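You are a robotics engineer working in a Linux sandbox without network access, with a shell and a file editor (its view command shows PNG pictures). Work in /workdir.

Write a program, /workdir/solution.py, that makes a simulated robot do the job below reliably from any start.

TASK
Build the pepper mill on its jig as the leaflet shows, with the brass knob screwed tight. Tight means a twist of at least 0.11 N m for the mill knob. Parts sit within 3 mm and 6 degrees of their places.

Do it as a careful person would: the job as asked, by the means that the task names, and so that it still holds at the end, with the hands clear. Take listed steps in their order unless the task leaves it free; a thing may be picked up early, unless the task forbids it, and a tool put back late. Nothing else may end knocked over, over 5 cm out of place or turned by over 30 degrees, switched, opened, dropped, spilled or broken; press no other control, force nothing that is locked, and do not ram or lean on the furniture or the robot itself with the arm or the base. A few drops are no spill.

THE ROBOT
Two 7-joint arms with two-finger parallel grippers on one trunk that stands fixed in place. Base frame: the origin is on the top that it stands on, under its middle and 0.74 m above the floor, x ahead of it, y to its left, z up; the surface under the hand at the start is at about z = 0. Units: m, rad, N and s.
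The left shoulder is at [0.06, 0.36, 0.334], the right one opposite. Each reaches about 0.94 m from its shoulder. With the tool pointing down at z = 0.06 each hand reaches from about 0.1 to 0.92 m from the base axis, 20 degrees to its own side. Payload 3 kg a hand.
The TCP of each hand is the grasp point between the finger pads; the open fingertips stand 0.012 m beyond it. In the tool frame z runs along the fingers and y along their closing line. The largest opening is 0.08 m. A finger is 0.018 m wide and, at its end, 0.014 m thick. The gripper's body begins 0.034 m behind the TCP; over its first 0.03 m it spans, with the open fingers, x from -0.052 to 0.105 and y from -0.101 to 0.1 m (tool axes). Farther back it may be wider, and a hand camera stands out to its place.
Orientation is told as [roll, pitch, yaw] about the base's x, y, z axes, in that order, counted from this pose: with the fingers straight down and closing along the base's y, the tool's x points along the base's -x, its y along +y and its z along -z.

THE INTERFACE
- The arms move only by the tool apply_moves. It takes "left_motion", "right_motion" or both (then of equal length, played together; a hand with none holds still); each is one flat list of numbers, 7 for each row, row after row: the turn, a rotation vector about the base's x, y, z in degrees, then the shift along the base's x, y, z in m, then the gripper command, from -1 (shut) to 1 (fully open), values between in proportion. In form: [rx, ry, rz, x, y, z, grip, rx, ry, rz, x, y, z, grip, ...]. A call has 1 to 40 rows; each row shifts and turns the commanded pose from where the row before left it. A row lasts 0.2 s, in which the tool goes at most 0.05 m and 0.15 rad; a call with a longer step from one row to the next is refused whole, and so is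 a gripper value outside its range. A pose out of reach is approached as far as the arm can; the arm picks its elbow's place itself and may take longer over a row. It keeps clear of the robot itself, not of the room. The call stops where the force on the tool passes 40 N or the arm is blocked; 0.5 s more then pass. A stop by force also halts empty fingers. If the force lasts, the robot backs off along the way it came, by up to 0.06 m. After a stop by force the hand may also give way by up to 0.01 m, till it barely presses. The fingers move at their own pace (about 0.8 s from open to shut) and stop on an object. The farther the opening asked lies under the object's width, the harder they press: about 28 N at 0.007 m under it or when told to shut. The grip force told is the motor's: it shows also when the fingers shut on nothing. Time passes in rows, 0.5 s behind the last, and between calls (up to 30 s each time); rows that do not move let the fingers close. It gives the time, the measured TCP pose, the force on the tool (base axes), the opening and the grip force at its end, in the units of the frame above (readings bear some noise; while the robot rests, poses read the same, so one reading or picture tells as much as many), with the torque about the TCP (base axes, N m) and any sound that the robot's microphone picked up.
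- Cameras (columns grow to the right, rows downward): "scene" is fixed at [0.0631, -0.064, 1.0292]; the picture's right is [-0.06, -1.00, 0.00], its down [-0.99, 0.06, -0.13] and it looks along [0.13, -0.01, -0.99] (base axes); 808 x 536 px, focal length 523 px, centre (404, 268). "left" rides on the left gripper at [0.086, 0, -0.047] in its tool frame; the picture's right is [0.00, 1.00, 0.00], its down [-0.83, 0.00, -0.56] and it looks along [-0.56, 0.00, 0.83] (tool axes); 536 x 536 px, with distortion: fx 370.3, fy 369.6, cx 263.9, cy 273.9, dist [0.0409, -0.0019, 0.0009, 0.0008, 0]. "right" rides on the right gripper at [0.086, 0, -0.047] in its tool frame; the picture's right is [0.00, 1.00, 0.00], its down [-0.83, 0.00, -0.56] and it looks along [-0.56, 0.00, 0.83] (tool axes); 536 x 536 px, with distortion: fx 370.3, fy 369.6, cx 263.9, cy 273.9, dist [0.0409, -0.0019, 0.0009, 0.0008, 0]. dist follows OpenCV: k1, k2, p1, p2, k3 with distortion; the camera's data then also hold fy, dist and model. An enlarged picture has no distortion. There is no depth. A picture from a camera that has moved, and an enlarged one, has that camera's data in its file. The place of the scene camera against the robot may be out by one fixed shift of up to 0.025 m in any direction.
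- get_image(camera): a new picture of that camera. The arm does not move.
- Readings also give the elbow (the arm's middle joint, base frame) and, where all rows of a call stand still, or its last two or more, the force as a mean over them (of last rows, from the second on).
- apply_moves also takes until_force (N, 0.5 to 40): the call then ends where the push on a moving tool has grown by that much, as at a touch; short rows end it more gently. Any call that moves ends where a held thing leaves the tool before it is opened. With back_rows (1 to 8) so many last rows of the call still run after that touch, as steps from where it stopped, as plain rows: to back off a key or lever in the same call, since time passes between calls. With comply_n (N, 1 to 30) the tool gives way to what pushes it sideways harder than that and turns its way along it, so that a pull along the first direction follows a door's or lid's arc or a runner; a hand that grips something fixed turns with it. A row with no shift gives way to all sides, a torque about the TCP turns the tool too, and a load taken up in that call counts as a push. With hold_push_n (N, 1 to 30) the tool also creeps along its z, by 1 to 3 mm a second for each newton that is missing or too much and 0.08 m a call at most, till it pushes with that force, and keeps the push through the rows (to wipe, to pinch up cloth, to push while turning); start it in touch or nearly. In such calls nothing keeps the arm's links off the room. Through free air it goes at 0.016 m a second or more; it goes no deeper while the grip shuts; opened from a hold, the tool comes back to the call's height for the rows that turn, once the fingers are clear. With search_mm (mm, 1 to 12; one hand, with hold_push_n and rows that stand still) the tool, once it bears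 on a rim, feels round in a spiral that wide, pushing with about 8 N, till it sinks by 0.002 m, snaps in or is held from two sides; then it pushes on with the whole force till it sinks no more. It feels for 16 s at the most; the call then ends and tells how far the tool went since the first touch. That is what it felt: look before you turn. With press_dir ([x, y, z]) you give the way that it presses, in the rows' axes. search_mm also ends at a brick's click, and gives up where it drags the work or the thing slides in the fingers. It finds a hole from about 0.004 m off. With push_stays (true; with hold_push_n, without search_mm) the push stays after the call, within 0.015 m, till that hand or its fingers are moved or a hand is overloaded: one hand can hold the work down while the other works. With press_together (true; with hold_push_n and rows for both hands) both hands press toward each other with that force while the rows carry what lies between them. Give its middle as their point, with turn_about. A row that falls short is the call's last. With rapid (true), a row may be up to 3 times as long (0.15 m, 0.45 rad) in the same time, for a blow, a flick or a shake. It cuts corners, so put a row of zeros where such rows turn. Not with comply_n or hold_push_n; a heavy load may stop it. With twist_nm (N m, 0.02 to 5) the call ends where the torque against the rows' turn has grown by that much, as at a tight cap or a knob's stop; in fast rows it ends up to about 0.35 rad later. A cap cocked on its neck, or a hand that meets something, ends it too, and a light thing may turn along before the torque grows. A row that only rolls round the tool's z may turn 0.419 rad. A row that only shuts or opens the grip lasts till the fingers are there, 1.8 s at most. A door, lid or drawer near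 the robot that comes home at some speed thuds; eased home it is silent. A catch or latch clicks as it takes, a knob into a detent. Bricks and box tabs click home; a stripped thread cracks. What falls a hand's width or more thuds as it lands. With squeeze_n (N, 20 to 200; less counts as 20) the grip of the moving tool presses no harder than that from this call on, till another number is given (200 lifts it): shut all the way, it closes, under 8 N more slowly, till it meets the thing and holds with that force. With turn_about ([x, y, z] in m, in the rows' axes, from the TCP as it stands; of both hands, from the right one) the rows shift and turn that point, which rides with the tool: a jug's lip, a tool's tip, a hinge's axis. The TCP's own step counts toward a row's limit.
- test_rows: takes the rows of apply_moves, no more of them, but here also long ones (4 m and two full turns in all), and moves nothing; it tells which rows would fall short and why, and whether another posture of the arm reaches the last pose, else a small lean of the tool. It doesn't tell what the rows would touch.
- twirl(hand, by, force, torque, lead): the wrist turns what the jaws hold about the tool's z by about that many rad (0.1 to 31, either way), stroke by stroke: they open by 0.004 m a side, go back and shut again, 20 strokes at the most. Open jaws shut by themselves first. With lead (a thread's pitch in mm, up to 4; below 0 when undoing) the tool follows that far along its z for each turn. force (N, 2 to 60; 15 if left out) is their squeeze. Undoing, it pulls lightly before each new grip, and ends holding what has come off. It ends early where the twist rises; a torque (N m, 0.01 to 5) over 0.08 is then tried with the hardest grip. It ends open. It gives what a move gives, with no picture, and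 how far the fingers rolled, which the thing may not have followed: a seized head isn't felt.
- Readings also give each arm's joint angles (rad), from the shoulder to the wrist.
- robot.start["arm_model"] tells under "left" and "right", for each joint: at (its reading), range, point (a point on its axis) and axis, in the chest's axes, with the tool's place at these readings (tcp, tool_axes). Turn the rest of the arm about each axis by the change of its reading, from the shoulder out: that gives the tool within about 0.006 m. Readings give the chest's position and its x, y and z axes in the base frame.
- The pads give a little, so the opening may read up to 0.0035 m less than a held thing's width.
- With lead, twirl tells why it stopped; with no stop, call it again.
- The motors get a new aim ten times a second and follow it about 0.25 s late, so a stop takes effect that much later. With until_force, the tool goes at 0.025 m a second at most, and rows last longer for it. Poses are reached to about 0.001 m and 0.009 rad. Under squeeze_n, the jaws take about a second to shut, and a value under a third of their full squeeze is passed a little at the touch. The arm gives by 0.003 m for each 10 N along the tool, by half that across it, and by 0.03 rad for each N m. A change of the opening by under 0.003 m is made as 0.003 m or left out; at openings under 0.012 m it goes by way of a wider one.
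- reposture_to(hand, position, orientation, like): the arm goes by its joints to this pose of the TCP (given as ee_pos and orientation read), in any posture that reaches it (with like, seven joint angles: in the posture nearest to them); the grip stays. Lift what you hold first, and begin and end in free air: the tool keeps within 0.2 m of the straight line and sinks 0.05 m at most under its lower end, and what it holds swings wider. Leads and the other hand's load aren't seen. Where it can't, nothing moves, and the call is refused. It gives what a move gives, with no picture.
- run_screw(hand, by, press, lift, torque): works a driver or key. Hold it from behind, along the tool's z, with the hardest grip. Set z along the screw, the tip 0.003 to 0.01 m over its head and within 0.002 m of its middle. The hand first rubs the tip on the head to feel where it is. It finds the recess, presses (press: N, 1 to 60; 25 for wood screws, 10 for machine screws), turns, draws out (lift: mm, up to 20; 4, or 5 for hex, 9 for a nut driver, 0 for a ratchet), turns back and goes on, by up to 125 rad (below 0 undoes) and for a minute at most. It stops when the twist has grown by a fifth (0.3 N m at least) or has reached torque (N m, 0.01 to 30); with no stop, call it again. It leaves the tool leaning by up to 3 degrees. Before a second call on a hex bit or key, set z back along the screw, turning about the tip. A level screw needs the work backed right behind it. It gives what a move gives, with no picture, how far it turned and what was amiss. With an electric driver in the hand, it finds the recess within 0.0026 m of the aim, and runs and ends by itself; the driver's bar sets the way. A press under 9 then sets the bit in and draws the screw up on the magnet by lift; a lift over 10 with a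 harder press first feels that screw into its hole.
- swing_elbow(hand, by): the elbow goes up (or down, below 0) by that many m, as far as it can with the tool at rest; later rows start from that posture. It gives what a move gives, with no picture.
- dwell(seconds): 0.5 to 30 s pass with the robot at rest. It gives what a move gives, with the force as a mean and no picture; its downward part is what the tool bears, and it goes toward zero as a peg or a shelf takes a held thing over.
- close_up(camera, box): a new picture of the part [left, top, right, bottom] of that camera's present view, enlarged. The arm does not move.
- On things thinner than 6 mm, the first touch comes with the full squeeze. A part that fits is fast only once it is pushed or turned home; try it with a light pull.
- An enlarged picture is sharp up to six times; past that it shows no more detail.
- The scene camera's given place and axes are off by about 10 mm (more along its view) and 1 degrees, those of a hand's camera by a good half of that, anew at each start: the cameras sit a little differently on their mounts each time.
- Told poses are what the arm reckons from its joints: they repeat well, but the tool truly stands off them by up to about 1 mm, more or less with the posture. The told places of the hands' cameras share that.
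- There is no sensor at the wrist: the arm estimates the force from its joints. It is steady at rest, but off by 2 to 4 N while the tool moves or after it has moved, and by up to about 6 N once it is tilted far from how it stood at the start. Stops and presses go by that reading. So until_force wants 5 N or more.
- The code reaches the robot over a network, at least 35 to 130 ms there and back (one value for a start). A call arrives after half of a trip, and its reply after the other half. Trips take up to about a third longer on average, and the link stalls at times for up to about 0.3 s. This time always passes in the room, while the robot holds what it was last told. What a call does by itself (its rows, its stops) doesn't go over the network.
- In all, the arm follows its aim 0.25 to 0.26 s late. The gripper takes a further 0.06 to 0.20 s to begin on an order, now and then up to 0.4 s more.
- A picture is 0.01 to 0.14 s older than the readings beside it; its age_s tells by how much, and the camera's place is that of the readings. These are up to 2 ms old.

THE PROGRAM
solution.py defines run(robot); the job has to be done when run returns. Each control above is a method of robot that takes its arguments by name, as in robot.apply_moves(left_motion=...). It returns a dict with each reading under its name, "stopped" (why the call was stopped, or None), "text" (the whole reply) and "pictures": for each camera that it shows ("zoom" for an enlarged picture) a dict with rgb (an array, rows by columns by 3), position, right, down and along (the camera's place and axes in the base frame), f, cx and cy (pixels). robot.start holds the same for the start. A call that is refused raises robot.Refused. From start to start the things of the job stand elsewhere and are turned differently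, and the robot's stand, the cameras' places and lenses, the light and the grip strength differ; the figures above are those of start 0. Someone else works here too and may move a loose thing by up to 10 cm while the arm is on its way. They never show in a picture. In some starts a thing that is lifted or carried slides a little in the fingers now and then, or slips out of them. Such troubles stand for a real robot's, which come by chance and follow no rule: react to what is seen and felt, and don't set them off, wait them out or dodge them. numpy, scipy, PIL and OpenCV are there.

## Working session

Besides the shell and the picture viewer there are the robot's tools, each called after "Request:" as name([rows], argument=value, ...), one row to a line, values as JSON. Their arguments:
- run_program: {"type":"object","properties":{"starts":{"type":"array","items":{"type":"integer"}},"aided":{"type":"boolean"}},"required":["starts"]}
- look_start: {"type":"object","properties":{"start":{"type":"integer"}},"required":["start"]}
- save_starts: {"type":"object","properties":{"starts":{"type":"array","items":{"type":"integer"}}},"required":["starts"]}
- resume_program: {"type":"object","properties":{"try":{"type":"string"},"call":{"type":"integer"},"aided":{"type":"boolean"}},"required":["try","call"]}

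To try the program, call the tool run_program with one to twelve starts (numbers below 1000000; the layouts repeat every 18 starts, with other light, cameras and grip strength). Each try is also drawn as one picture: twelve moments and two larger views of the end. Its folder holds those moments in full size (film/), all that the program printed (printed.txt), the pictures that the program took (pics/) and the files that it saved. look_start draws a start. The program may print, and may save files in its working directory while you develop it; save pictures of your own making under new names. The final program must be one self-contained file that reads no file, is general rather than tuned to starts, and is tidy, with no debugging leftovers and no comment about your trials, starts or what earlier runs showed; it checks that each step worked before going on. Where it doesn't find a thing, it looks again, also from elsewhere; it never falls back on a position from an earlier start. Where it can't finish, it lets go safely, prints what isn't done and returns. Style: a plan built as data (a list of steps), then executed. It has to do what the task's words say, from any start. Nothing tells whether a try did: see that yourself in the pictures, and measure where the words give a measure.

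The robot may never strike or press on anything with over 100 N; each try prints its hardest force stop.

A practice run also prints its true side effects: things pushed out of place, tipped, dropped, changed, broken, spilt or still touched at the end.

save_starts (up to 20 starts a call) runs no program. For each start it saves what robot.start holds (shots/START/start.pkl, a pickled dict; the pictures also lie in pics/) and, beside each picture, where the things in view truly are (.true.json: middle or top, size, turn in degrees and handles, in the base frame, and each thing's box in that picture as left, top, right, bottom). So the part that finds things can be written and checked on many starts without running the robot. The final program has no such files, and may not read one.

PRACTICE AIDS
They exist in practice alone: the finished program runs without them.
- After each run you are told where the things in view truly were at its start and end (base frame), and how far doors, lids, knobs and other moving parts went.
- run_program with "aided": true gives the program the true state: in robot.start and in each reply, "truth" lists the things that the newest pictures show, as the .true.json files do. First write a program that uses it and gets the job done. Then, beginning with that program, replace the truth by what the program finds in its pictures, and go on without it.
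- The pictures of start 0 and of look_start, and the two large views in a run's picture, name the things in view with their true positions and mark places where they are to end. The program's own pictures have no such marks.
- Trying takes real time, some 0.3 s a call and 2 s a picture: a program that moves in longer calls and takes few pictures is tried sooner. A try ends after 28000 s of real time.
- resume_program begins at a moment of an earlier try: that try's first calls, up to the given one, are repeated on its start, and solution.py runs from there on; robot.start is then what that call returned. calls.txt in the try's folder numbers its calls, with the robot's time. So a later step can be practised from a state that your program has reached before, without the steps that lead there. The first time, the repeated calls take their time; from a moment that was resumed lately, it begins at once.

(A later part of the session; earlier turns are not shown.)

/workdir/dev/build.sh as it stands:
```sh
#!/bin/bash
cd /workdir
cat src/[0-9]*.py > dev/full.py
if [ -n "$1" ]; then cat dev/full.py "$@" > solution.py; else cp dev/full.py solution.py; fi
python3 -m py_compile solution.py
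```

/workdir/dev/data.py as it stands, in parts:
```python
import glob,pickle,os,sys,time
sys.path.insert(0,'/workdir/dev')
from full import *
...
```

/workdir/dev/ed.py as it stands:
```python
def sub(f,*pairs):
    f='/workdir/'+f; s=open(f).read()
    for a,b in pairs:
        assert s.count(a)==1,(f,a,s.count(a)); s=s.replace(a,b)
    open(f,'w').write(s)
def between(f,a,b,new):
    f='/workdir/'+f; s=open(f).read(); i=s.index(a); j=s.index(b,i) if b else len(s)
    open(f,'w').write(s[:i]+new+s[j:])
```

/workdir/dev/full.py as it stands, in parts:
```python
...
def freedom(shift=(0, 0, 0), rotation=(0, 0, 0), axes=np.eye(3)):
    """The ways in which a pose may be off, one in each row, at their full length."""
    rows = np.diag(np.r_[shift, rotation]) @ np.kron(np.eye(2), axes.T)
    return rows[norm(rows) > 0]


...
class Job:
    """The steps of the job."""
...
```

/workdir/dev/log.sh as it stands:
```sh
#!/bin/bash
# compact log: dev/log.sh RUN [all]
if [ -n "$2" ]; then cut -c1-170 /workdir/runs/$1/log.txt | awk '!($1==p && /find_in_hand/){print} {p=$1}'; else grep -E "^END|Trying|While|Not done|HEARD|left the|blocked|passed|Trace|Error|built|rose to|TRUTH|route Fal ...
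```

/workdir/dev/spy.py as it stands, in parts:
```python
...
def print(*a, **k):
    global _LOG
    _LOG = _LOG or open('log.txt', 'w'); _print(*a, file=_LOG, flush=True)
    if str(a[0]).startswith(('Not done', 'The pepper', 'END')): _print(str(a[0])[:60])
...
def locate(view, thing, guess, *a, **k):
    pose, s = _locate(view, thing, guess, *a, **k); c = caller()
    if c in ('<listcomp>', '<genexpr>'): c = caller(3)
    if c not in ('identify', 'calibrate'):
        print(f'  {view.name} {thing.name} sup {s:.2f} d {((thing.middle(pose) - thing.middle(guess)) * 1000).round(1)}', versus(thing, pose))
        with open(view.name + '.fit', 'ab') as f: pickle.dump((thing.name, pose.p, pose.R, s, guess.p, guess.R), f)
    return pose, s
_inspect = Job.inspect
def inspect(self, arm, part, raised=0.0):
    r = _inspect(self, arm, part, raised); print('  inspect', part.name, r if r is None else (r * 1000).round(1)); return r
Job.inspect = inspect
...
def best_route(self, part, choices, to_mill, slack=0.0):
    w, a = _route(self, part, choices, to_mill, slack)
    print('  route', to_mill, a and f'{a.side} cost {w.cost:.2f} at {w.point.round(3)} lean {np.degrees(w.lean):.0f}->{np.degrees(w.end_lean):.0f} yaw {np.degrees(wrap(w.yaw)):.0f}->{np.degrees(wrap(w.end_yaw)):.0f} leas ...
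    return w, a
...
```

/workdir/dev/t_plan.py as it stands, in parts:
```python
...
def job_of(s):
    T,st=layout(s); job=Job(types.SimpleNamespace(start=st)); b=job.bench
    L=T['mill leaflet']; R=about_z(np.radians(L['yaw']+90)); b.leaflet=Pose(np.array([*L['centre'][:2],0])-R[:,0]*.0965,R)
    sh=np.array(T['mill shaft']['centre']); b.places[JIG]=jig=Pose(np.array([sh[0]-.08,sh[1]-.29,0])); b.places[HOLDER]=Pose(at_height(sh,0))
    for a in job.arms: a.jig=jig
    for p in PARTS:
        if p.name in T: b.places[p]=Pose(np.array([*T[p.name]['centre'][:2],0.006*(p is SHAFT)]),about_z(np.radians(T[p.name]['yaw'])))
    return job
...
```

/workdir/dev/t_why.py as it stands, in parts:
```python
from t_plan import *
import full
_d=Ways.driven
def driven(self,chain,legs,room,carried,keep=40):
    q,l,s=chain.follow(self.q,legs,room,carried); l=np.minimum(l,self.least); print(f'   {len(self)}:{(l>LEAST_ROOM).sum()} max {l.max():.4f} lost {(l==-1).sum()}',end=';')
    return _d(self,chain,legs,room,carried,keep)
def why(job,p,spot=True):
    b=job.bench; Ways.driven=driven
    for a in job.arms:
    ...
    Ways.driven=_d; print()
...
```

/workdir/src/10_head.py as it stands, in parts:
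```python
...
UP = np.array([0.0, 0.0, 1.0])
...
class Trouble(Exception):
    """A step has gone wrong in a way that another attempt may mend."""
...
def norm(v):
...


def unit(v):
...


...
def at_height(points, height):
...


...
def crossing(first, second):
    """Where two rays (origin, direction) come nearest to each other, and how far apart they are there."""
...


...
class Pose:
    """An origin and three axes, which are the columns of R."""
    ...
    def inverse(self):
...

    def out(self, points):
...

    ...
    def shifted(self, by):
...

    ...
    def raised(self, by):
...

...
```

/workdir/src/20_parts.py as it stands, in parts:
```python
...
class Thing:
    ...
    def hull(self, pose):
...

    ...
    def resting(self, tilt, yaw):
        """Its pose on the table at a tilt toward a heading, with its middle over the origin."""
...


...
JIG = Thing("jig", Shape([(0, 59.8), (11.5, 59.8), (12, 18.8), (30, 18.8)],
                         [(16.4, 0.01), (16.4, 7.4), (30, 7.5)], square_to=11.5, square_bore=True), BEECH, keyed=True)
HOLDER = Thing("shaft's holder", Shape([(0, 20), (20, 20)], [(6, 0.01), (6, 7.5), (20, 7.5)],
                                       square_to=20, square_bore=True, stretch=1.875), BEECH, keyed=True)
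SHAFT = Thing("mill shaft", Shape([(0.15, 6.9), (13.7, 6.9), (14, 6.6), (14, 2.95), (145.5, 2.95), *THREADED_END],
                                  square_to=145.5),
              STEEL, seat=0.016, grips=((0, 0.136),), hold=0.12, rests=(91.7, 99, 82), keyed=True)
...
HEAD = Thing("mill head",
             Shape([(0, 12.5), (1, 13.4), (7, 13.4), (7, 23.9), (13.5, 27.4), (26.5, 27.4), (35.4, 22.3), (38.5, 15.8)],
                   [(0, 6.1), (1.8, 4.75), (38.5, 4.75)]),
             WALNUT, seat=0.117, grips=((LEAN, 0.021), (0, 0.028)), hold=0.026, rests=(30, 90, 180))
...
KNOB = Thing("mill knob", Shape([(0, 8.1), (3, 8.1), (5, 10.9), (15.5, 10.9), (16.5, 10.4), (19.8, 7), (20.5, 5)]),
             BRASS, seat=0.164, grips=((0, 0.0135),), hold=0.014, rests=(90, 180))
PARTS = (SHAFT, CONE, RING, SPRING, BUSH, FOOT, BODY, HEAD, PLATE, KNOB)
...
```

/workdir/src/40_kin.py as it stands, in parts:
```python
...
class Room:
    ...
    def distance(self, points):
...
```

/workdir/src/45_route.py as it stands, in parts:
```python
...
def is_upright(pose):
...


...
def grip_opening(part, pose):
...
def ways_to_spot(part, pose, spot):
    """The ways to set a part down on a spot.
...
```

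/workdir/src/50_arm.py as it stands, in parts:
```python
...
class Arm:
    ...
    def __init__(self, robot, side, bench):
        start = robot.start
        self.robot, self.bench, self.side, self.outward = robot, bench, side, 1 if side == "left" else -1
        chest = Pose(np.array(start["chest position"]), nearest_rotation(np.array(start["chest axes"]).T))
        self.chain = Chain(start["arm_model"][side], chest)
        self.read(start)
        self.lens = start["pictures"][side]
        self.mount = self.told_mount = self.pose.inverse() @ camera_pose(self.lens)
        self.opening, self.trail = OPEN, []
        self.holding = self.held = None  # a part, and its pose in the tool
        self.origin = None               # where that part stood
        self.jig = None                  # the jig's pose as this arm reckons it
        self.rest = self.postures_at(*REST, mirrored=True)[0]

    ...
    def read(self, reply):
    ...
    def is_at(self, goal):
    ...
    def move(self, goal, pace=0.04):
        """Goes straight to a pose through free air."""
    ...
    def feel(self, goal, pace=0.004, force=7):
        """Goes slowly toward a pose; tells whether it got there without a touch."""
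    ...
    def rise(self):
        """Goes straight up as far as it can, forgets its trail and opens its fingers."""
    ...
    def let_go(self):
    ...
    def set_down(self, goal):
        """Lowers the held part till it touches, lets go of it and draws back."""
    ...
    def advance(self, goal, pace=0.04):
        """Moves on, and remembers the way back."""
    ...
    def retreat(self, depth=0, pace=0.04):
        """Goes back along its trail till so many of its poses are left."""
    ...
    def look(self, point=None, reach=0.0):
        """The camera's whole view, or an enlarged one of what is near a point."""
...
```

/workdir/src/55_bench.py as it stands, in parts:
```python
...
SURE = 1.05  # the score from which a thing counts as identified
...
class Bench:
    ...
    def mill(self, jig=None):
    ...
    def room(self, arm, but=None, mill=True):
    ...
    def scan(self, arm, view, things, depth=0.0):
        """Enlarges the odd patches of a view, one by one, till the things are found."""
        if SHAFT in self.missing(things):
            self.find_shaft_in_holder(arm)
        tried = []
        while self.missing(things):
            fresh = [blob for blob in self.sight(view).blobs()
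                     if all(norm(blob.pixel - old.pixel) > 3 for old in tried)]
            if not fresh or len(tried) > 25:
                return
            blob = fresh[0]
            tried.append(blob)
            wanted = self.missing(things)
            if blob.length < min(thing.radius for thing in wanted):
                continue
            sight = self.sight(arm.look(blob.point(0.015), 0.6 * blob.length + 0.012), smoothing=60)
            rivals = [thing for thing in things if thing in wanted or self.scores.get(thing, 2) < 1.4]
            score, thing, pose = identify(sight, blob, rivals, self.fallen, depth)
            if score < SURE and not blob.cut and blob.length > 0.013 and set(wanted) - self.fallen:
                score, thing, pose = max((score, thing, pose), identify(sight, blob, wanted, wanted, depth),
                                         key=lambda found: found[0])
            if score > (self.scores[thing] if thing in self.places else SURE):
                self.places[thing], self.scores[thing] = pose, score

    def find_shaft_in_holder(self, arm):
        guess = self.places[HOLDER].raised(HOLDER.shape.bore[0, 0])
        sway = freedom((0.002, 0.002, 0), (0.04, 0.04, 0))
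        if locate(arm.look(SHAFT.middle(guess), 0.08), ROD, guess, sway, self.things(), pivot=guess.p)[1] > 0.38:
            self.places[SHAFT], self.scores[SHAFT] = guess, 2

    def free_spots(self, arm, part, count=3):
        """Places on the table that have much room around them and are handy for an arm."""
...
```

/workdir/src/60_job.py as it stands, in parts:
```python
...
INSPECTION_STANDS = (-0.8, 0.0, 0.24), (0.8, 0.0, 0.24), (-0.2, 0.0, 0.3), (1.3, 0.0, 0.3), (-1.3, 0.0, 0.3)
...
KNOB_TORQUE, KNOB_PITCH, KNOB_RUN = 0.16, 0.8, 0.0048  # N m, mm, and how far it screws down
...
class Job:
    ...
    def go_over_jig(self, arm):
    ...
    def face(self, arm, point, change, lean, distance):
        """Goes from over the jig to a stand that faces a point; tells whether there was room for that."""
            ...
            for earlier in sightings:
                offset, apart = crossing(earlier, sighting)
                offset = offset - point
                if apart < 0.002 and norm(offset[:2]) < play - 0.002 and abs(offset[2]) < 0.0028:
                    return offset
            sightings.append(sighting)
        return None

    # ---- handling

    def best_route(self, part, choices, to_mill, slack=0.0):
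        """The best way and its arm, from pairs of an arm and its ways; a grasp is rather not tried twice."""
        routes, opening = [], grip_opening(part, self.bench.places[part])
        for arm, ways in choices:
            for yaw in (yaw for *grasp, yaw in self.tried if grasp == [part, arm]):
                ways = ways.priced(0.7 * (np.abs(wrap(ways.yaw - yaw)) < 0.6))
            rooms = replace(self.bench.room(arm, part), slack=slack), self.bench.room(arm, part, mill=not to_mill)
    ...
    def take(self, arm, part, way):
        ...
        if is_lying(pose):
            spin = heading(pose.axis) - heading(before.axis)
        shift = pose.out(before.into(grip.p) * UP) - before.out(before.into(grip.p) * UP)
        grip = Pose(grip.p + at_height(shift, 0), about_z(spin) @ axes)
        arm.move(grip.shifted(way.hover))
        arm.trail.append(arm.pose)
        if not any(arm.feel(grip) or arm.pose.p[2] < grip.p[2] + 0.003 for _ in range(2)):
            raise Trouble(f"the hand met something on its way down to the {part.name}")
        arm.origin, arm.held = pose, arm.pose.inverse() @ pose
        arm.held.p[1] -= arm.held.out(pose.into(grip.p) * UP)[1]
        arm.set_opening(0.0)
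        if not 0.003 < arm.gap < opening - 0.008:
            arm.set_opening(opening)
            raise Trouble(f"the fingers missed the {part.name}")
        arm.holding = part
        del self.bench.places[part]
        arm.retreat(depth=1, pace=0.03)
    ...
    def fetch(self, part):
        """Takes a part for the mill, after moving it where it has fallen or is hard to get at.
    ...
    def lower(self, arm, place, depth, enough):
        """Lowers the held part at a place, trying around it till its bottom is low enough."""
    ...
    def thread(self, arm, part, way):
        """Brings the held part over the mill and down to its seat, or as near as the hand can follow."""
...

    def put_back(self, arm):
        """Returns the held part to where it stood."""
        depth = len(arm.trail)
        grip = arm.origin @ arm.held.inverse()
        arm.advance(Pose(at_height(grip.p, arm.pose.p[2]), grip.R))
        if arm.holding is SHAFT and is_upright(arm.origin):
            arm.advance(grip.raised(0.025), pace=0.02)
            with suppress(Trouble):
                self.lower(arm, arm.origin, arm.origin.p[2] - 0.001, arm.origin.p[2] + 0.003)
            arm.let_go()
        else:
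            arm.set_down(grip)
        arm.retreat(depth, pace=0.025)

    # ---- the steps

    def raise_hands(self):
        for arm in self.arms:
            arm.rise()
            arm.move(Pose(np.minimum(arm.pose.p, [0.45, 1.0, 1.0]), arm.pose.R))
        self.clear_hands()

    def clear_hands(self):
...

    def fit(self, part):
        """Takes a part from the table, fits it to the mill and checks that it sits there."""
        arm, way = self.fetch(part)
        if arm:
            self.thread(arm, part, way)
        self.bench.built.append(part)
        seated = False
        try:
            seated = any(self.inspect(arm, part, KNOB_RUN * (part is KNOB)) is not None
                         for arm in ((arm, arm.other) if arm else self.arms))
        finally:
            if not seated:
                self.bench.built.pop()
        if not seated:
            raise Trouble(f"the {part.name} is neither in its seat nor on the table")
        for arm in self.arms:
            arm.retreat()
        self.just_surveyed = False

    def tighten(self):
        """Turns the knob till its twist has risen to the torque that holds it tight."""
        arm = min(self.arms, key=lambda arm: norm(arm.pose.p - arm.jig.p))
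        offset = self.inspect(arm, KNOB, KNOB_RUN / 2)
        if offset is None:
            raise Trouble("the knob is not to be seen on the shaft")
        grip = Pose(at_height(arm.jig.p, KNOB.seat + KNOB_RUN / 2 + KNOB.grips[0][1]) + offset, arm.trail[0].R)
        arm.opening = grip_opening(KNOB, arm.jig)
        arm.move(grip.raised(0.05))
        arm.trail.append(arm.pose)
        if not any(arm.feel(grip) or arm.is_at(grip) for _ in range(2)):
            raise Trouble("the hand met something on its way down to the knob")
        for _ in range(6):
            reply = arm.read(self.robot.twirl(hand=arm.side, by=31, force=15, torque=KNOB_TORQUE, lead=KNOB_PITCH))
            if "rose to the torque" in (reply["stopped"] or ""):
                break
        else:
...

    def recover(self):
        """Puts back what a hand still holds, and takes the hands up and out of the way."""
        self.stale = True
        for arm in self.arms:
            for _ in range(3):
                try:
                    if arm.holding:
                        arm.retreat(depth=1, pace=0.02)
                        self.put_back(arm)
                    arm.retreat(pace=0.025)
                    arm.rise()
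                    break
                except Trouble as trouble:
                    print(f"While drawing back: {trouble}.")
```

```bash
cd /workdir; cat > /tmp/e5.py <<'EOF'
import sys; sys.path.insert(0,'/workdir/dev')
from ed import *
sub('src/55_bench.py',('pivot=guess.p)[1] > 0.38','pivot=guess.p)[1] > 0.3'),
('''            if score > (self.scores[thing] if thing in self.places else SURE):
                self.places[thing], self.scores[thing] = pose, score
''','''            if score > (self.scores[thing] if thing in self.places else SURE) and not self.is_in_fixture(thing, pose):
                self.places[thing], self.scores[thing] = pose, score

    def is_in_fixture(self, thing, pose):
        return thing in PARTS and is_upright(pose) and any(
            norm((pose.p - self.places[fixture].p)[:2]) < 0.025 for fixture in (JIG, HOLDER))
'''))
between('src/60_job.py','    def inspect(self','    # ---- handling','''    def inspect(self, arm, part, run=0.0):
        """Looks at a part's seat from two sides, and up to a run over it; gives the part's pose if it is there."""
        seat = self.bench.seat(part, arm.jig).raised(run / 2)
        point = seat.out((part.height - 0.01 if part is SHAFT else part.height / 2) * UP)
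        reach, play = (0.02, 0.008) if part is SHAFT else (0.55 * part.size + 0.006, 0.005)
        hiders = [(JIG, arm.jig), *(pair for pair in self.bench.mill(arm.jig) if pair[0] is not part)]
        rays, offsets = [], []
        self.go_over_jig(arm)
        for stand in INSPECTION_STANDS:
            if offsets or not self.face(arm, point, *stand):
                continue
            view = arm.look(point, reach)
            pose, support = locate(view, part, seat, freedom((play, play, 0), (0, 0, 0.1 * part.keyed)), hiders)
            if support > 0.3:
                rays.append((view.camera.p - point, unit(point + pose.p - seat.p - view.camera.p)))
                offsets = [offset for offset, apart in (crossing(ray, rays[-1]) for ray in rays[:-1])
                           if apart < 0.002 and norm(offset[:2]) < play - 0.002 and abs(offset[2]) < 0.0028 + run / 2]
        arm.retreat()
        return seat.shifted(offsets[0]) if offsets else None

''')
between('src/60_job.py','    def put_back(self','    # ---- the steps','''    def put_back(self, arm):
        """Returns the held part to where it stood."""
        hover, place = arm.origin
        grip = place @ arm.held.inverse()
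        arm.retreat(depth=1, pace=0.02)
        arm.advance(hover)
        if arm.holding is SHAFT and is_upright(place):
            arm.advance(grip.raised(0.025), pace=0.02)
            with suppress(Trouble):
                self.lower(arm, place, place.p[2] - 0.001, place.p[2] + 0.003)
            arm.let_go()
        else:
            arm.set_down(grip)

''')
between('src/60_job.py','    def fit(self','    def recover(self','''    def fit(self, part):
        """Takes a part from the table, fits it to the mill and checks that it sits there."""
        bench = self.bench
        arm, way = self.fetch(part)
        if arm:
            self.thread(arm, part, way)
        bench.places[part] = bench.seat(part)
        if not any(self.inspect(arm, part, KNOB_RUN * (part is KNOB)) for arm in ((arm, arm.other) if arm else self.arms)):
            raise Trouble(f"the {part.name} is neither in its seat nor on the table")
        del bench.places[part]
        bench.built.append(part)
        self.just_surveyed = False

    def tighten(self):
        """Turns the knob till its twist has risen to the torque that holds it tight."""
        arm = min(self.arms, key=lambda arm: norm(arm.pose.p - arm.jig.p))
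        knob = self.inspect(arm, KNOB, KNOB_RUN)
        if not knob:
            raise Trouble("the knob is not to be seen on the shaft")
        grip = Pose(knob.out(KNOB.grips[0][1] * UP), arm.pose.R)
        arm.opening = grip_opening(KNOB, knob)
        arm.move(grip.raised(0.04))
        if not any(arm.feel(grip) or arm.is_at(grip) for _ in range(2)):
            raise Trouble("the hand met something on its way down to the knob")
        for _ in range(6):
            reply = arm.read(self.robot.twirl(hand=arm.side, by=31, force=15, torque=KNOB_TORQUE, lead=KNOB_PITCH))
            if "rose to the torque" in (reply["stopped"] or ""):
                break
        else:
            raise Trouble("the knob doesn't get tight")
        arm.rise()
        if not self.inspect(arm, KNOB):
            raise Trouble("the knob is not down on the plate")

''')
sub('src/60_job.py',('''                        arm.retreat(depth=1, pace=0.02)
                        self.put_back''','''                        self.put_back'''),
('arm.origin, arm.held = pose, arm','arm.origin, arm.held = (arm.trail[-1], pose), arm'))
sub('src/50_arm.py',('# where that part stood','# where the hand hovered, and where that part stood'))
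sub('dev/spy.py',('''r if r is None else (r * 1000).round(1))''','''r and ((r.p - self.bench.seat(part, arm.jig).p) * 1000).round(1))'''))
EOF
python3 /tmp/e5.py && dev/build.sh dev/spy.py && cd dev && cat > t_lie.py <<'EOF'
from t_why import *
rng=np.random.default_rng(int(sys.argv[1]))
for s in map(int,sys.argv[1:]):
    job=job_of(s); b=job.bench; out=[]
    for p in PARTS:
        if p in b.places:
            old=b.places[p]
            for _ in range(50):
                new=p.resting(np.radians(p.rests[0] if p is not HEAD else 90),rng.uniform(0,7)).shifted(at_height(old.p+rng.normal(0,.05 if p is SHAFT else .025,3),0))
                if b.room(job.arms[0],p).distance(p.hull(new)).min()>.002: break
            b.places[p]=new; t0=time.time()
            ch=[(arm,ways_to_spot(p,new,x)) for arm in job.arms for x in b.free_spots(arm,p)]
            w,a=job.best_route(p,ch,False)
            if not a: w,a=job.best_route(p,ch,False,.006)
            out.append(p.name.split()[-1]+(f' {w.cost:.1f} {np.degrees(w.lean):.0f}>{np.degrees(w.end_lean):.0f}' if a else ' NONE')+f' {time.time()-t0:.0f}s')
            del b.places[p]
        b.built.append(p)
    print(s,' | '.join(out),flush=True)
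EOF
export OMP_NUM_THREADS=1; (python3 t_lie.py 0 1 2 3 4 5 & python3 t_lie.py 6 7 8 9 10 11; wait)
```

```text
0 shaft 1.8 -10>80 7s | cone 8.9 33>33 10s | ring 8.4 10>10 8s | bush 2.5 -27>54 9s | foot 0.7 -27>63 10s | body 2.2 -10>63 9s | head 9.7 -27>-27 5s | plate 9.2 -20>-20 7s | knob 2.7 -27>54 9s
6 shaft 1.1 -10>80 10s | cone 8.5 10>10 7s | ring 11.4 -27>-27 2s | bush 3.1 -27>54 9s | foot 2.6 0>80 10s | body 8.7 20>20 10s | head 8.9 45>45 8s | plate 2.4 -27>54 10s | knob 2.2 -27>54 10s
1 shaft 8.8 33>33 4s | cone 10.3 45>45 4s | ring 8.6 10>10 4s | bush 2.2 -27>54 10s | foot 8.3 20>20 9s | body 8.4 0>0 9s | head 2.0 -27>54 9s | plate 8.7 -20>-20 8s | knob 8.6 33>33 9s
7 shaft 9.6 -27>-27 5s | cone 8.2 10>10 9s | ring 2.1 -27>54 10s | spring 8.6 33>33 9s | bush 2.6 -27>54 7s | foot 2.3 -27>63 3s | body 8.6 10>10 9s | head 2.8 45>-27 7s | plate 2.2 -27>54 8s | knob 3.0 -27>54 9s
2 shaft NONE 1s | cone 8.3 10>10 9s | ring 2.8 45>-27 7s | spring 2.6 45>-27 8s | bush 3.0 -27>54 8s | foot 8.8 45>45 4s | body 2.0 -20>70 8s | head 9.2 10>10 3s | plate 8.9 -10>-10 3s | knob 8.5 20>20 8s
8 shaft 8.5 -10>-10 9s | cone 3.1 -20>54 9s | ring 2.3 45>-27 9s | spring 10.1 20>20 2s | bush 3.1 -27>54 9s | foot 0.5 -27>63 8s | body 0.9 -20>63 9s | head 8.4 0>0 9s | plate 3.7 45>-27 4s | knob 2.2 -27>54 9s
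3 shaft 9.8 20>20 5s | cone 3.0 -27>45 9s | ring 2.4 -27>45 9s | spring 2.8 45>-27 3s | bush 2.7 45>-27 9s | foot 8.3 0>0 9s | body 0.8 -27>63 10s | head 3.0 -27>54 7s | plate 2.3 -27>54 9s | knob 8.4 -20>-20 9s
9 shaft 10.0 10>10 7s | cone 8.2 10>10 8s | ring 4.8 -27>54 7s | spring 3.3 -20>54 8s | bush 2.6 45>-27 9s | foot 8.6 33>33 10s | body 0.4 -27>63 9s | head 1.0 -27>54 10s | plate 2.4 45>-27 9s | knob 2.3 45>-27 9s
4 shaft NONE 1s | cone 2.2 -27>54 10s | ring 9.7 10>10 3s | spring 8.4 20>20 9s | bush 3.1 -27>54 10s | foot 3.4 0>80 9s | body 2.0 -10>70 9s | head 1.6 -27>54 6s | plate 9.4 0>0 9s | knob 3.2 -27>54 7s
10 shaft 0.8 -10>80 8s | cone 8.3 10>10 9s | ring 8.6 20>20 7s | bush 8.4 0>0 9s | foot 2.8 33>-45 8s | body 9.1 20>20 9s | head 2.4 -27>54 5s | plate 2.3 45>-27 9s | knob 11.4 45>45 2s
5 shaft NONE 1s | cone 2.4 -27>54 9s | ring 8.7 0>0 10s | spring 3.1 45>-27 5s | bush 2.1 -27>54 10s | foot 1.6 -20>70 9s | body 1.2 -20>63 9s | head 8.9 33>33 9s | plate 2.3 45>-27 10s | knob 8.4 -20>-20 10s
11 shaft 0.5 45>-45 10s | cone 8.7 0>0 9s | ring 8.3 0>0 9s | spring 2.5 45>-27 10s | bush 10.6 0>0 1s | foot 1.2 -27>70 9s | body 8.2 10>10 9s | head 1.2 -27>54 9s | plate 3.0 45>-27 9s | knob 8.4 10>10 7s
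```

Request:
run_program(starts=[20,24,31,34,35,30], aided=true)

```text
start 20: the program ran to its end; ended at 897 s after 421 calls; force stops 0; side effects: none; picture: runs/015_start20/film.png
truly, at the start (base frame, m): mill shaft middle [0.42, 0.16, 0.086], turned -90.0 degrees; grinding cone middle [0.217, 0.141, 0.009], turned 97.0 degrees; grinding ring middle [0.288, -0.332, 0.009], turned 149.0 degrees; spring middle [0.272, 0.102, 0.007], turned -87.0 degrees; guide bush middle [0.267, -0.272, 0.005], turned -159.0 degrees; mill body middle [0.244, -0.002, 0.03], turned 47.0 degrees; mill head middle [0.435, -0.207, 0.019], turned 155.0 degrees; drive plate middle [0.592, 0.174, 0.004], turned -168.0 degrees; mill knob middle [0.37, -0.308, 0.01], turned 42.0 degrees; mill leaflet middle [0.596, -0.08, 0.133], turned -90.0 degrees
truly, at the end (base frame, m): mill foot middle [0.34, -0.13, 0.042], turned 11.0 degrees; mill body middle [0.34, -0.13, 0.094], turned 46.0 degrees; mill head middle [0.34, -0.13, 0.136], turned 155.0 degrees; drive plate middle [0.34, -0.129, 0.16], turned -90.0 degrees; mill knob middle [0.34, -0.129, 0.175], turned 44.0 degrees
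The pepper mill is built, and its knob is tight.
END t=897 calls 421

start 24: the program ran to its end; ended at 1235 s after 550 calls; force stops 0; side effects: none; picture: runs/015_start24/film.png
truly, at the start (base frame, m): mill shaft middle [0.37, 0.26, 0.086], turned -90.0 degrees; grinding cone middle [0.398, -0.039, 0.009], turned -145.0 degrees; grinding ring middle [0.059, -0.19, 0.009], turned -83.0 degrees; spring middle [0.396, 0.343, 0.007], turned -75.0 degrees; guide bush middle [0.188, 0.027, 0.005], turned -156.0 degrees; mill foot middle [0.308, -0.168, 0.03], turned 131.0 degrees; mill body middle [0.135, 0.154, 0.03], turned 32.0 degrees; mill head middle [0.254, -0.366, 0.019], turned 87.0 degrees; drive plate middle [0.322, 0.178, 0.004], turned -172.0 degrees; mill knob middle [0.147, -0.189, 0.01], turned 16.0 degrees; mill leaflet middle [0.566, -0.044, 0.133], turned -91.0 degrees
truly, at the end (base frame, m): mill shaft middle [0.29, -0.03, 0.096], turned -90.0 degrees; spring middle [0.29, -0.03, 0.055], turned -91.0 degrees; mill foot middle [0.29, -0.03, 0.042], turned 133.0 degrees; mill body middle [0.29, -0.03, 0.094], turned 30.0 degrees; mill head middle [0.29, -0.03, 0.136], turned 86.0 degrees; drive plate middle [0.29, -0.031, 0.16], turned 180.0 degrees; mill knob middle [0.29, -0.03, 0.175], turned 140.0 degrees
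The pepper mill is built, and its knob is tight.
END t=1235 calls 550

start 31: the program ran to its end; ended at 984 s after 445 calls; force stops 0; side effects: none; picture: runs/015_start31/film.png
truly, at the start (base frame, m): mill shaft middle [0.42, 0.41, 0.086], turned -90.0 degrees; grinding cone middle [0.444, 0.065, 0.009], turned -173.0 degrees; grinding ring middle [0.396, -0.007, 0.009], turned 176.0 degrees; spring middle [0.266, 0.243, 0.007], turned 64.0 degrees; guide bush middle [0.13, -0.213, 0.005], turned -159.0 degrees; mill foot middle [0.188, 0.126, 0.03], turned 162.0 degrees; mill body middle [0.39, 0.26, 0.03], turned -44.0 degrees; mill head middle [0.51, -0.209, 0.019], turned -172.0 degrees; drive plate middle [0.307, 0.27, 0.004], turned 5.0 degrees; mill knob middle [0.25, 0.049, 0.01], turned 164.0 degrees; mill leaflet middle [0.607, 0.21, 0.133], turned -97.0 degrees
truly, at the end (base frame, m): mill shaft middle [0.34, 0.12, 0.096], turned 178.0 degrees; mill foot middle [0.34, 0.12, 0.042], turned 160.0 degrees; mill body middle [0.34, 0.12, 0.094], turned -44.0 degrees; mill head middle [0.34, 0.12, 0.136], turned -172.0 degrees; drive plate middle [0.34, 0.12, 0.16], turned -2.0 degrees; mill knob middle [0.34, 0.12, 0.175], turned 170.0 degrees
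The pepper mill is built, and its knob is tight.
END t=984 calls 445

start 34: the program ran to its end; ended at 1043 s after 498 calls; force stops 0; side effects: none; picture: runs/015_start34/film.png
truly, at the start (base frame, m): mill shaft middle [0.42, 0.21, 0.086], turned -90.0 degrees; grinding cone middle [0.16, -0.009, 0.009], turned -143.0 degrees; grinding ring middle [0.249, -0.237, 0.009], turned -89.0 degrees; spring middle [0.25, -0.069, 0.007], turned 132.0 degrees; guide bush middle [0.252, 0.045, 0.005], turned -82.0 degrees; mill foot middle [0.184, -0.098, 0.03], turned 67.0 degrees; mill body middle [0.334, 0.082, 0.03], turned 131.0 degrees; mill head middle [0.083, -0.141, 0.019], turned -87.0 degrees; drive plate middle [0.547, 0.226, 0.004], turned -169.0 degrees; mill knob middle [0.431, -0.375, 0.01], turned 142.0 degrees; mill leaflet middle [0.545, -0.061, 0.133], turned -78.0 degrees
truly, at the end (base frame, m): mill shaft middle [0.34, -0.08, 0.096], turned -2.0 degrees; mill foot middle [0.34, -0.081, 0.042], turned 68.0 degrees; mill body middle [0.34, -0.08, 0.094], turned 132.0 degrees; mill head middle [0.34, -0.081, 0.136], turned -86.0 degrees; drive plate middle [0.34, -0.08, 0.16], turned 177.0 degrees; mill knob middle [0.34, -0.08, 0.175], turned 147.0 degrees
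The pepper mill is built, and its knob is tight.
END t=1042 calls 498

start 35: the program ran to its end; ended at 542 s after 277 calls; force stops 0; side effects: none; picture: runs/015_start35/film.png
truly, at the start (base frame, m): mill shaft middle [0.37, 0.26, 0.086], turned -90.0 degrees; grinding cone middle [0.101, 0.247, 0.009], turned 59.0 degrees; grinding ring middle [0.265, -0.404, 0.009], turned -52.0 degrees; guide bush middle [0.43, -0.015, 0.005], turned 51.0 degrees; mill foot middle [0.273, -0.19, 0.03], turned -95.0 degrees; mill body middle [0.382, 0.129, 0.03], turned -67.0 degrees; mill head middle [0.154, -0.103, 0.019], turned 94.0 degrees; drive plate middle [0.299, 0.119, 0.004], turned -47.0 degrees; mill knob middle [0.27, -0.293, 0.01], turned 25.0 degrees; mill leaflet middle [0.579, -0.03, 0.133], turned -90.0 degrees
truly, at the end (base frame, m): mill shaft middle [0.29, -0.03, 0.096], turned -91.0 degrees; grinding cone middle [0.101, 0.247, 0.009], turned 59.0 degrees; grinding ring middle [0.265, -0.404, 0.009], turned -52.0 degrees; guide bush middle [0.43, -0.015, 0.005], turned 51.0 degrees; mill foot middle [0.273, -0.19, 0.03], turned -95.0 degrees; mill body middle [0.382, 0.129, 0.03], turned -67.0 degrees; mill head middle [0.154, -0.103, 0.019], turned 94.0 degrees; drive plate middle [0.299, 0.119, 0.004], turned -47.0 degrees; mill knob middle [0.27, -0.293, 0.01], turned 25.0 degrees
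Not done: fit the grinding cone; fit the grinding ring; fit 
END t=542 calls 277

start 30: the program ran to its end; ended at 982 s after 456 calls; force stops 0; side effects: none; picture: runs/015_start30/film.png
truly, at the start (base frame, m): mill shaft middle [0.37, 0.36, 0.086], turned -90.0 degrees; grinding cone middle [0.304, 0.363, 0.009], turned -150.0 degrees; grinding ring middle [0.137, 0.076, 0.009], turned 98.0 degrees; spring middle [0.557, 0.329, 0.007], turned -93.0 degrees; guide bush middle [0.42, 0.17, 0.005], turned 138.0 degrees; mill foot middle [0.247, -0.256, 0.03], turned 130.0 degrees; mill body middle [0.263, 0.206, 0.03], turned -36.0 degrees; mill head middle [0.425, -0.009, 0.019], turned -81.0 degrees; drive plate middle [0.161, 0.159, 0.004], turned 86.0 degrees; mill knob middle [0.07, -0.145, 0.01], turned 43.0 degrees; mill leaflet middle [0.571, 0.077, 0.133], turned -90.0 degrees
truly, at the end (base frame, m): mill shaft middle [0.29, 0.07, 0.096], turned -90.0 degrees; spring middle [0.29, 0.07, 0.055], turned -99.0 degrees; mill foot middle [0.29, 0.07, 0.042], turned 132.0 degrees; mill body middle [0.29, 0.07, 0.094], turned -32.0 degrees; mill head middle [0.29, 0.069, 0.136], turned -51.0 degrees; drive plate middle [0.29, 0.07, 0.16], turned 88.0 degrees; mill knob middle [0.29, 0.07, 0.175], turned 43.0 degrees
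The pepper mill is built, and its knob is tight.
END t=982 calls 456
```

```bash
cd /workdir; for r in runs/015*; do echo $r; dev/log.sh $(basename $r) | cut -c1-160; done; grep -h "inspect" runs/015*/log.txt | grep -v sup | awk '{k=$2" "$3; $1=$2=$3=""; a[k]=a[k] $0} END{for(k in a) print k, a[k]}' | tr -s ' ' | cut -c1-260
```

```text
runs/015_start20
  route False left cost 1.35 at [0.592 0.173 0.014] lean -27->-27 yaw -75->-75 least 0.008 end [0.42  0.44  0.014]
   [332] TRUTH drive plate [0.42, 0.441, 0.004] tilt 0 yaw -168.0
   [410] STOP the twist at the wrist rose to the torque asked for [0.1, -1.7, -0.4] [0.3302, -0.5498, 0.5496]
   [410] ['t: 877.4', 'fingers rolled: 1.937', 'strokes: 3', 'stopped: the twist at the wrist rose to the torque asked for']
The pepper mill is built, and its knob is tight.
END t=897 calls 421
runs/015_start24
  route False right cost 0.31 at [ 0.398 -0.041  0.015] lean 0->0 yaw 135->135 least 0.018 end [ 0.42  -0.44   0.015]
   [127] TRUTH grinding cone [0.42, -0.44, 0.009] tilt 0 yaw -145.0
   [321] STOP stopped in row 4 (right hand): the held thing left the tool [-0.1, -2.0, 1.2] [0.2536, -0.3666, 0.0865]
Trying to fit the mill head: the mill head slipped out of the fingers.
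  route False left cost 0.51 at [ 0.147 -0.189  0.014] lean -10->-10 yaw -165->-165 least 0.015 end [0.5   0.36  0.014]
   [423] TRUTH mill knob [0.499, 0.359, 0.01] tilt 0 yaw 18.0
   [435] STOP stopped in row 4 (left hand): the held thing left the tool [-0.1, -0.7, -0.5] [0.5013, 0.3611, 0.0798]
Trying to fit the mill knob: the mill knob slipped out of the fingers.
   [443] TRUTH mill knob [0.538, 0.348, 0.01] tilt 180 yaw 131.0
  route False left cost 2.12 at [0.54  0.346 0.014] lean -27->54 yaw -90->-60 least 0.004 end [0.34  0.5   0.016]
   [471] TRUTH mill knob [0.348, 0.508, 0.011] tilt 90 yaw 29.0
  route False left cost 2.76 at [0.348 0.51  0.015] lean 45->-27 yaw 119->-61 least 0.010 end [0.5   0.36  0.017]
   [499] TRUTH mill knob [0.499, 0.36, 0.01] tilt 0 yaw 140.0
   [538] STOP the twist at the wrist rose to the torque asked for [-2.3, 0.4, 0.0] [0.3297, -0.5499, 0.5499]
   [538] ['t: 1213.2', 'fingers rolled: 2.356', 'strokes: 3', 'stopped: the twist at the wrist rose to the torque asked for']
The pepper mill is built, and its knob is tight.
END t=1235 calls 550
runs/015_start30
  route False left cost 1.60 at [0.558 0.328 0.015] lean -20->-20 yaw -90->-90 least 0.007 end [0.4   0.5   0.014]
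   [192] TRUTH spring [0.4, 0.499, 0.007] tilt 0 yaw -94.0
  route False left cost 1.36 at [ 0.07  -0.145  0.015] lean 33->33 yaw 0->0 least 0.009 end [0.4   0.5   0.015]
   [405] TRUTH mill knob [0.399, 0.5, 0.01] tilt 0 yaw 37.0
   [444] STOP the twist at the wrist rose to the torque asked for [-1.4, -0.1, -0.1] [0.33, -0.5498, 0.5503]
   [444] ['t: 961.4', 'fingers rolled: 1.641', 'strokes: 3', 'stopped: the twist at the wrist rose to the torque asked for']
The pepper mill is built, and its knob is tight.
END t=982 calls 456
runs/015_start31
  route False right cost 0.40 at [0.443 0.065 0.015] lean 0->0 yaw 30->60 least 0.016 end [ 0.42  -0.44   0.015]
   [127] TRUTH grinding cone [0.42, -0.441, 0.009] tilt 0 yaw -144.0
   [355] STOP stopped in row 4 (right hand): the held thing left the tool [1.1, -0.6, -1.1] [0.3064, 0.268, 0.0741]
Trying to fit the drive plate: the drive plate slipped out of the fingers.
   [435] STOP the twist at the wrist rose to the torque asked for [1.3, 1.3, 2.8] [0.3383, 0.1181, 0.1769]
   [435] ['t: 966.4', 'fingers rolled: 5.236', 'strokes: 4', 'stopped: the twist at the wrist rose to the torque asked for']
The pepper mill is built, and its knob is tight.
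END t=984 calls 445
runs/015_start34
Trying to fit the grinding ring: the grinding ring is no longer where it was.
  route False left cost 2.35 at [ 0.25  -0.071  0.015] lean 0->0 yaw -15->-165 least 0.008 end [0.42  0.44  0.013]
   [204] TRUTH spring [0.42, 0.44, 0.007] tilt 0 yaw -18.0
Trying to fit the drive plate: something on the table has been moved.
   [400] STOP stopped in row 4 (left hand): the held thing left the tool [-0.6, -1.3, -0.4] [0.5473, 0.2272, 0.0762]
Trying to fit the drive plate: the drive plate slipped out of the fingers.
   [487] STOP the twist at the wrist rose to the torque asked for [0.8, -1.0, -2.2] [0.3397, -0.0795, 0.1783]
   [487] ['t: 1024.2', 'fingers rolled: 0.838', 'strokes: 2', 'stopped: the twist at the wrist rose to the torque asked for']
The pepper mill is built, and its knob is tight.
END t=1042 calls 498
runs/015_start35
Trying to fit the grinding cone: the fingers missed the grinding cone.
Trying to fit the grinding cone: the fingers missed the grinding cone.
Trying to fit the grinding cone: the fingers missed the grinding cone.
Trying to fit the grinding cone: the fingers missed the grinding cone.
Trying to fit the grinding cone: the fingers missed the grinding cone.
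Trying to fit the grinding cone: the fingers missed the grinding cone.
Not done: fit the grinding cone; fit the grinding ring; fit the spring; fit the guide bush; fit the mill foot; fit the mill body; fit the mill head; fit the dri
END t=542 calls 277
spring [0.1 0.3 0.5]
spring [ 0.2 -0.6 0.1]
mill foot [ 0.1 -1.1 -0.3] [-0.3 -0.1 -0.3] [-0.7 -0.1 -0.6] [ 0.6 -0.4 -0.6] [-0.1 0.3 0.2]
spring [-0.1 0.3 0. ]
grinding cone [0.5 0.5 0.3] [-0. -0.3 -0.2] [ 0.1 0.1 -0. ] [0.2 0.3 0.5] [0. 0. 0.4]
grinding ring [ 0.1 -1.1 -0.1] [ 0.3 0.1 -0.2] [ 0.5 -0.4 -0.6] [ 1.4 -0.2 -0.1] [-0.5 0.6 -0.2]
spring [-0.3 0.1 -0.6]
spring [-0.4 -0.7 -0.9]
guide bush [-0.4 0.2 -0.6] [ 0.4 -0.5 -0.5] [-0.1 -0.2 -0.7] [ 0.2 -1. -0.8] [ 0.2 -0. -0. ]
mill knob [0.2 0.1 5.4] [ 0.1 -0. 5.7] [-0.3 0.7 0.7] [-0.7 -0.8 6.7] [-0.9 -0.9 7. ] [-0.6 0.1 1.7] [0. 0.1 5.5] [ 0.1 -0. 5.2] [-0. 0.2 0.6] [-0.1 -0.3 5.7] [-0. -0.2 5.7] [-0.2 -0.2 0.9] [-0.2 -0.3 6.1] [-0.1 -0.4 5.7] [ 0.1 -0. 0.8]
drive plate [ 1. -1.2 -0.4] [-0.4 -0.7 -0.2] [-0.2 -0.2 -0.5] [ 0.7 -0.6 -0.6] [ 0.8 -0.2 -0.2]
mill head [ 0.8 -0.4 -0.2] [-1. -0.2 0.9] [0.3 0.4 0.5] [-0.8 -0.6 0.4] [ 0.8 -0.1 -0.2]
mill body [ 0.4 -0.5 -0.2] [ 0.5 -0. -0.7] [-0.4 0.5 -0.6] [ 0.4 -0.7 -0.7] [ 0.2 -1.4 -0.1]
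mill shaft [0. 0.3 1. ] [-0.1 -0. 0.8] [0.1 0.2 0. ] [ 0.2 -0.2 0.7] [0.3 0. 0.8] [0. 0.2 1. ]
```

```bash
cd /workdir; dev/log.sh 015_start35 all | grep -A22 "fit the grinding cone t" | cut -c1-150; dev/log.sh 015_start35 all | grep "route" | cut -c1-130; dev/log.sh 015_start34 all | grep -B6 -A3 "no longer"; ls runs/015_start35/film
```

```text
== fit the grinding cone t=168 call 101
  route True left cost 2.95 at [0.101 0.247 0.015] lean 42->42 yaw -30->1 least 0.012 end [ 0.29  -0.03   0.086]
  v0109_find_below grinding cone sup 0.60 d [ 0.3 -0.2  0. ] err [ 0.4 -0.6  0. ] tilt 0/0 dyaw 0
  v0109_find_below grinding cone sup 0.40 d [ 0.3 -0.1  0. ] err [ 0.4 -0.5  0. ] tilt 0/0 dyaw 23
  v0109_find_below grinding cone sup 0.40 d [ 0.3 -0.1  0. ] err [ 0.4 -0.5  0. ] tilt 0/0 dyaw 23
  v0109_find_below grinding cone sup 0.39 d [ 0.3 -0.1  0. ] err [ 0.4 -0.5  0. ] tilt 0/0 dyaw -44
  v0109_find_below grinding cone sup 0.40 d [ 0.3 -0.1  0. ] err [ 0.4 -0.5  0. ] tilt 0/0 dyaw -21
  v0109_find_below grinding cone sup 0.41 d [ 0.3 -0.1  0. ] err [ 0.5 -0.5  0. ] tilt 0/0 dyaw -20
Trying to fit the grinding cone: the fingers missed the grinding cone.
  survey t=197
  v0124_scan blob [0.388 0.123] 78 -> mill body 1.79 err [-0.3  0.1  0. ] tilt 0/0 6s
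  v0125_scan blob [ 0.15 -0.11] 73 -> mill head 1.65 err [0.6 0.1 0.3] tilt 0/0 6s
  v0126_scan blob [0.299 0.117] 33 -> drive plate 1.50 err [ 0.2 -0.4  0.3] tilt 0/0 dyaw -0 5s
  v0127_scan blob [ 0.431 -0.016] 33 -> guide bush 1.62 err [ 0.1  0.9 -0.3] tilt 0/0 5s
  v0128_scan blob [0.099 0.246] 29 -> grinding cone 1.47 err [ 0.  -0.5  0. ] tilt 0/0 dyaw 1 5s
  v0129_scan blob [0.128 0.148] 16 -> spring 1.48 err [ 0.  -0.1 -0.5] tilt 0/0 0s
  v0130_scan blob [0.538 0.435] 11 -> None 0s
  v0131_scan blob [0.643 0.346] 12 -> None 0s
  v0132_scan blob [ 0.157 -0.082] 53c -> None 1s
  v0133_scan blob [0.392 0.156] 42c -> None 0s
  v0134_scan blob [ 0.272 -0.188] 65 -> mill foot 1.54 err [0.4 0.4 0. ] tilt 0/0 1s
  v0135_scan blob [ 0.264 -0.406] 45 -> grinding ring 1.84 err [-0.1 -0.4  0. ] tilt 0/0 0s
  v0136_scan blob [ 0.269 -0.295] 27 -> mill knob 1.59 err [ 0.2 -0.1  0.3] tilt 0/0 0s
  route True right cost 0.31 at [0.37  0.26  0.142] lean 0->0 yaw -180->180 least 0.034 end [ 0.29  -0.03   0.152]
  route True left cost 2.95 at [0.101 0.247 0.015] lean 42->42 yaw -30->1 least 0.012 end [ 0.29  -0.03   0.086]
  route True left cost 3.64 at [0.101 0.246 0.015] lean 42->42 yaw -30->1 least 0.012 end [ 0.29  -0.03   0.086]
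  route True left cost 3.67 at [0.101 0.246 0.015] lean 42->42 yaw -75->-44 least 0.005 end [ 0.29  -0.03   0.086]
  route True left cost 4.32 at [0.101 0.246 0.015] lean 42->42 yaw -30->1 least 0.012 end [ 0.29  -0.03   0.086]
  route True left cost 4.33 at [0.101 0.246 0.015] lean 42->42 yaw -75->-44 least 0.005 end [ 0.29  -0.03   0.086]
  route True left cost 5.05 at [0.101 0.247 0.015] lean 42->42 yaw -30->1 least 0.012 end [ 0.29  -0.03   0.086]
  v0121_inspect grinding cone sup 0.44 d [ 0.3 -0.1  0. ] err [ 0.  -0.3 -0. ] tilt 0/0 dyaw 2
  v0123_inspect grinding cone sup 0.48 d [0.1 0.2 0. ] err [-0.2  0.  -0. ] tilt 0/0 dyaw -1
  inspect grinding cone [0.  0.  0.4]
== fit the grinding ring t=217 call 124
  route True right cost 0.12 at [ 0.249 -0.237  0.015] lean 42->42 yaw 0->-30 least 0.018 end [ 0.34  -0.08   0.086]
  v0129_find_below grinding ring sup 0.05 d [-0.7  2.   0. ] err [27.4 56.9  0. ] tilt 0/0
Trying to fit the grinding ring: the grinding ring is no longer where it was.
  survey t=231
  v0138_scan blob [ 0.178 -0.115] 97 -> mill foot 1.47 err [-1.1 -1.5  0. ] tilt 0/0 4s
  v0139_scan blob [0.338 0.072] 80 -> mill body 1.70 err [-0.1 -1.5  0. ] tilt 0/0 4s
00_0s.png
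01_23s.png
02_51s.png
03_77s.png
04_101s.png
05_129s.png
06_174s.png
07_221s.png
08_279s.png
09_350s.png
10_439s.png
11_542s.png
```

```bash
cd /workdir; sed -n 106,118p runs/015_start35/calls.txt; ls runs/015_start35/v01[01]*png; cat > dev/x_probe.py <<'EOF'


def run(robot):
    job=Job(robot); a=job.arms[0]
    print(robot.start['text'][:900])
    r=robot.test_rows(left_motion=[0,0,0,0,0,-.01,0]); print(r['text'][:700])
EOF
dev/build.sh dev/x_probe.py
```

```text
106 176.4 s close_up
107 178.7 s apply_moves
108 180.3 s apply_moves
109 180.4 s close_up
110 183.2 s close_up
111 184.4 s apply_moves
112 186.6 s apply_moves
113 188.0 s apply_moves
114 189.3 s apply_moves
115 190.5 s apply_moves
116 192.5 s apply_moves
117 195.3 s apply_moves
118 196.7 s apply_moves
runs/015_start35/v0100_inspect.png
runs/015_start35/v0106_check_surroundings.png
runs/015_start35/v0109_find_below.png
runs/015_start35/v0110_check_surroundings.png
```

Request:
resume_program(try="runs/015_start35", call=113, aided=true)

```text
start 35: the program crashed; ended at 188 s after 0 calls; force stops 0; side effects: none; picture: runs/016_start35/film.png
truly, at the start (base frame, m): mill shaft middle [0.37, 0.26, 0.086], turned -90.0 degrees; grinding cone middle [0.101, 0.247, 0.009], turned 59.0 degrees; grinding ring middle [0.265, -0.404, 0.009], turned -52.0 degrees; guide bush middle [0.43, -0.015, 0.005], turned 51.0 degrees; mill foot middle [0.273, -0.19, 0.03], turned -95.0 degrees; mill body middle [0.382, 0.129, 0.03], turned -67.0 degrees; mill head middle [0.154, -0.103, 0.019], turned 94.0 degrees; drive plate middle [0.299, 0.119, 0.004], turned -47.0 degrees; mill knob middle [0.27, -0.293, 0.01], turned 25.0 degrees; mill leaflet middle [0.579, -0.03, 0.133], turned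 -90.0 degrees
truly, at the end (base frame, m): mill shaft middle [0.29, -0.03, 0.096], turned -91.0 degrees; grinding cone middle [0.101, 0.247, 0.009], turned 59.0 degrees; grinding ring middle [0.265, -0.404, 0.009], turned -52.0 degrees; guide bush middle [0.43, -0.015, 0.005], turned 51.0 degrees; mill foot middle [0.273, -0.19, 0.03], turned -95.0 degrees; mill body middle [0.382, 0.129, 0.03], turned -67.0 degrees; mill head middle [0.154, -0.103, 0.019], turned 94.0 degrees; drive plate middle [0.299, 0.119, 0.004], turned -47.0 degrees; mill knob middle [0.27, -0.293, 0.01], turned 25.0 degrees
Traceback (most recent call last):
  File "solution.py", line 1756, in run
    job=Job(robot); a=job.arms[0]
  File "solution.py", line 1342, in __init__
    self.robot, self.bench = robot, Bench(robot)
                                    ~~~~~^^^^^^^
  File "solution.py", line 1218, in __init__
    self.arms = [Arm(robot, side, self) for side in ("left", "right")]
                 ~~~^^^^^^^^^^^^^^^^^^^
  File "solution.py", line 1045, in __init__
    self.lens = start["pictures"][side]
                ~~~~~~~~~~~~~~~~~^^^^^^
KeyError: 'left'
```

```bash
cd /workdir; cat > solution.py <<'EOF'
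def run(robot):
    print(robot.start['text'][:600])
    r=robot.test_rows(left_motion=[0,0,0,0,0,-.01,0]); print(r['text'][:700])
EOF
wc -l src/*.py
```

```text
  139 src/10_head.py
  142 src/20_parts.py
  214 src/30_view.py
  197 src/40_kin.py
  133 src/42_find.py
  195 src/45_route.py
  183 src/50_arm.py
  115 src/55_bench.py
  389 src/60_job.py
   45 src/70_plan.py
 1752 total
```

Request:
resume_program(try="runs/015_start35", call=112)

```text
start 35: the program ran to its end; ended at 187 s after 1 calls; force stops 0; side effects: none; picture: runs/017_start35/film.png
truly, at the start (base frame, m): mill shaft middle [0.37, 0.26, 0.086], turned -90.0 degrees; grinding cone middle [0.101, 0.247, 0.009], turned 59.0 degrees; grinding ring middle [0.265, -0.404, 0.009], turned -52.0 degrees; guide bush middle [0.43, -0.015, 0.005], turned 51.0 degrees; mill foot middle [0.273, -0.19, 0.03], turned -95.0 degrees; mill body middle [0.382, 0.129, 0.03], turned -67.0 degrees; mill head middle [0.154, -0.103, 0.019], turned 94.0 degrees; drive plate middle [0.299, 0.119, 0.004], turned -47.0 degrees; mill knob middle [0.27, -0.293, 0.01], turned 25.0 degrees; mill leaflet middle [0.579, -0.03, 0.133], turned -90.0 degrees
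truly, at the end (base frame, m): mill shaft middle [0.29, -0.03, 0.096], turned -91.0 degrees; grinding cone middle [0.101, 0.247, 0.009], turned 59.0 degrees; grinding ring middle [0.265, -0.404, 0.009], turned -52.0 degrees; guide bush middle [0.43, -0.015, 0.005], turned 51.0 degrees; mill foot middle [0.273, -0.19, 0.03], turned -95.0 degrees; mill body middle [0.382, 0.129, 0.03], turned -67.0 degrees; mill head middle [0.154, -0.103, 0.019], turned 94.0 degrees; drive plate middle [0.299, 0.119, 0.004], turned -47.0 degrees; mill knob middle [0.27, -0.293, 0.01], turned 25.0 degrees
t: 186.6
left_ee_pos: [0.1248, 0.2331, 0.0441]
left_orientation: [-0.003, 0.731, -0.529]
left_wrist_force: [-1.4, 2.6, 1.9]
left_torque: [-0.16, -0.37, 0.43]
left_finger_gap: 0.0377
left_gripper_force: 0.0
left_joint angles: [1.063, 0.112, -0.147, 3.011, 0.4, 0.757, -0.012]
left_elbow: [0.127, 0.2641, 0.6389]
left hand out of reach, approached as far as the arm can: row 8 (row 8: the arm would meet the robot's body; short by 0.004 m and 0.0 rad)
right_ee_pos: [0.33, -0.5499, 0.5498]
right_orientation: [-0.003, -0.002, -0.496]
right_wrist_force: [1.2, 0.0, -0.3]
right_torque: [0.18, 0.27, -0.11
every row is in reach
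```

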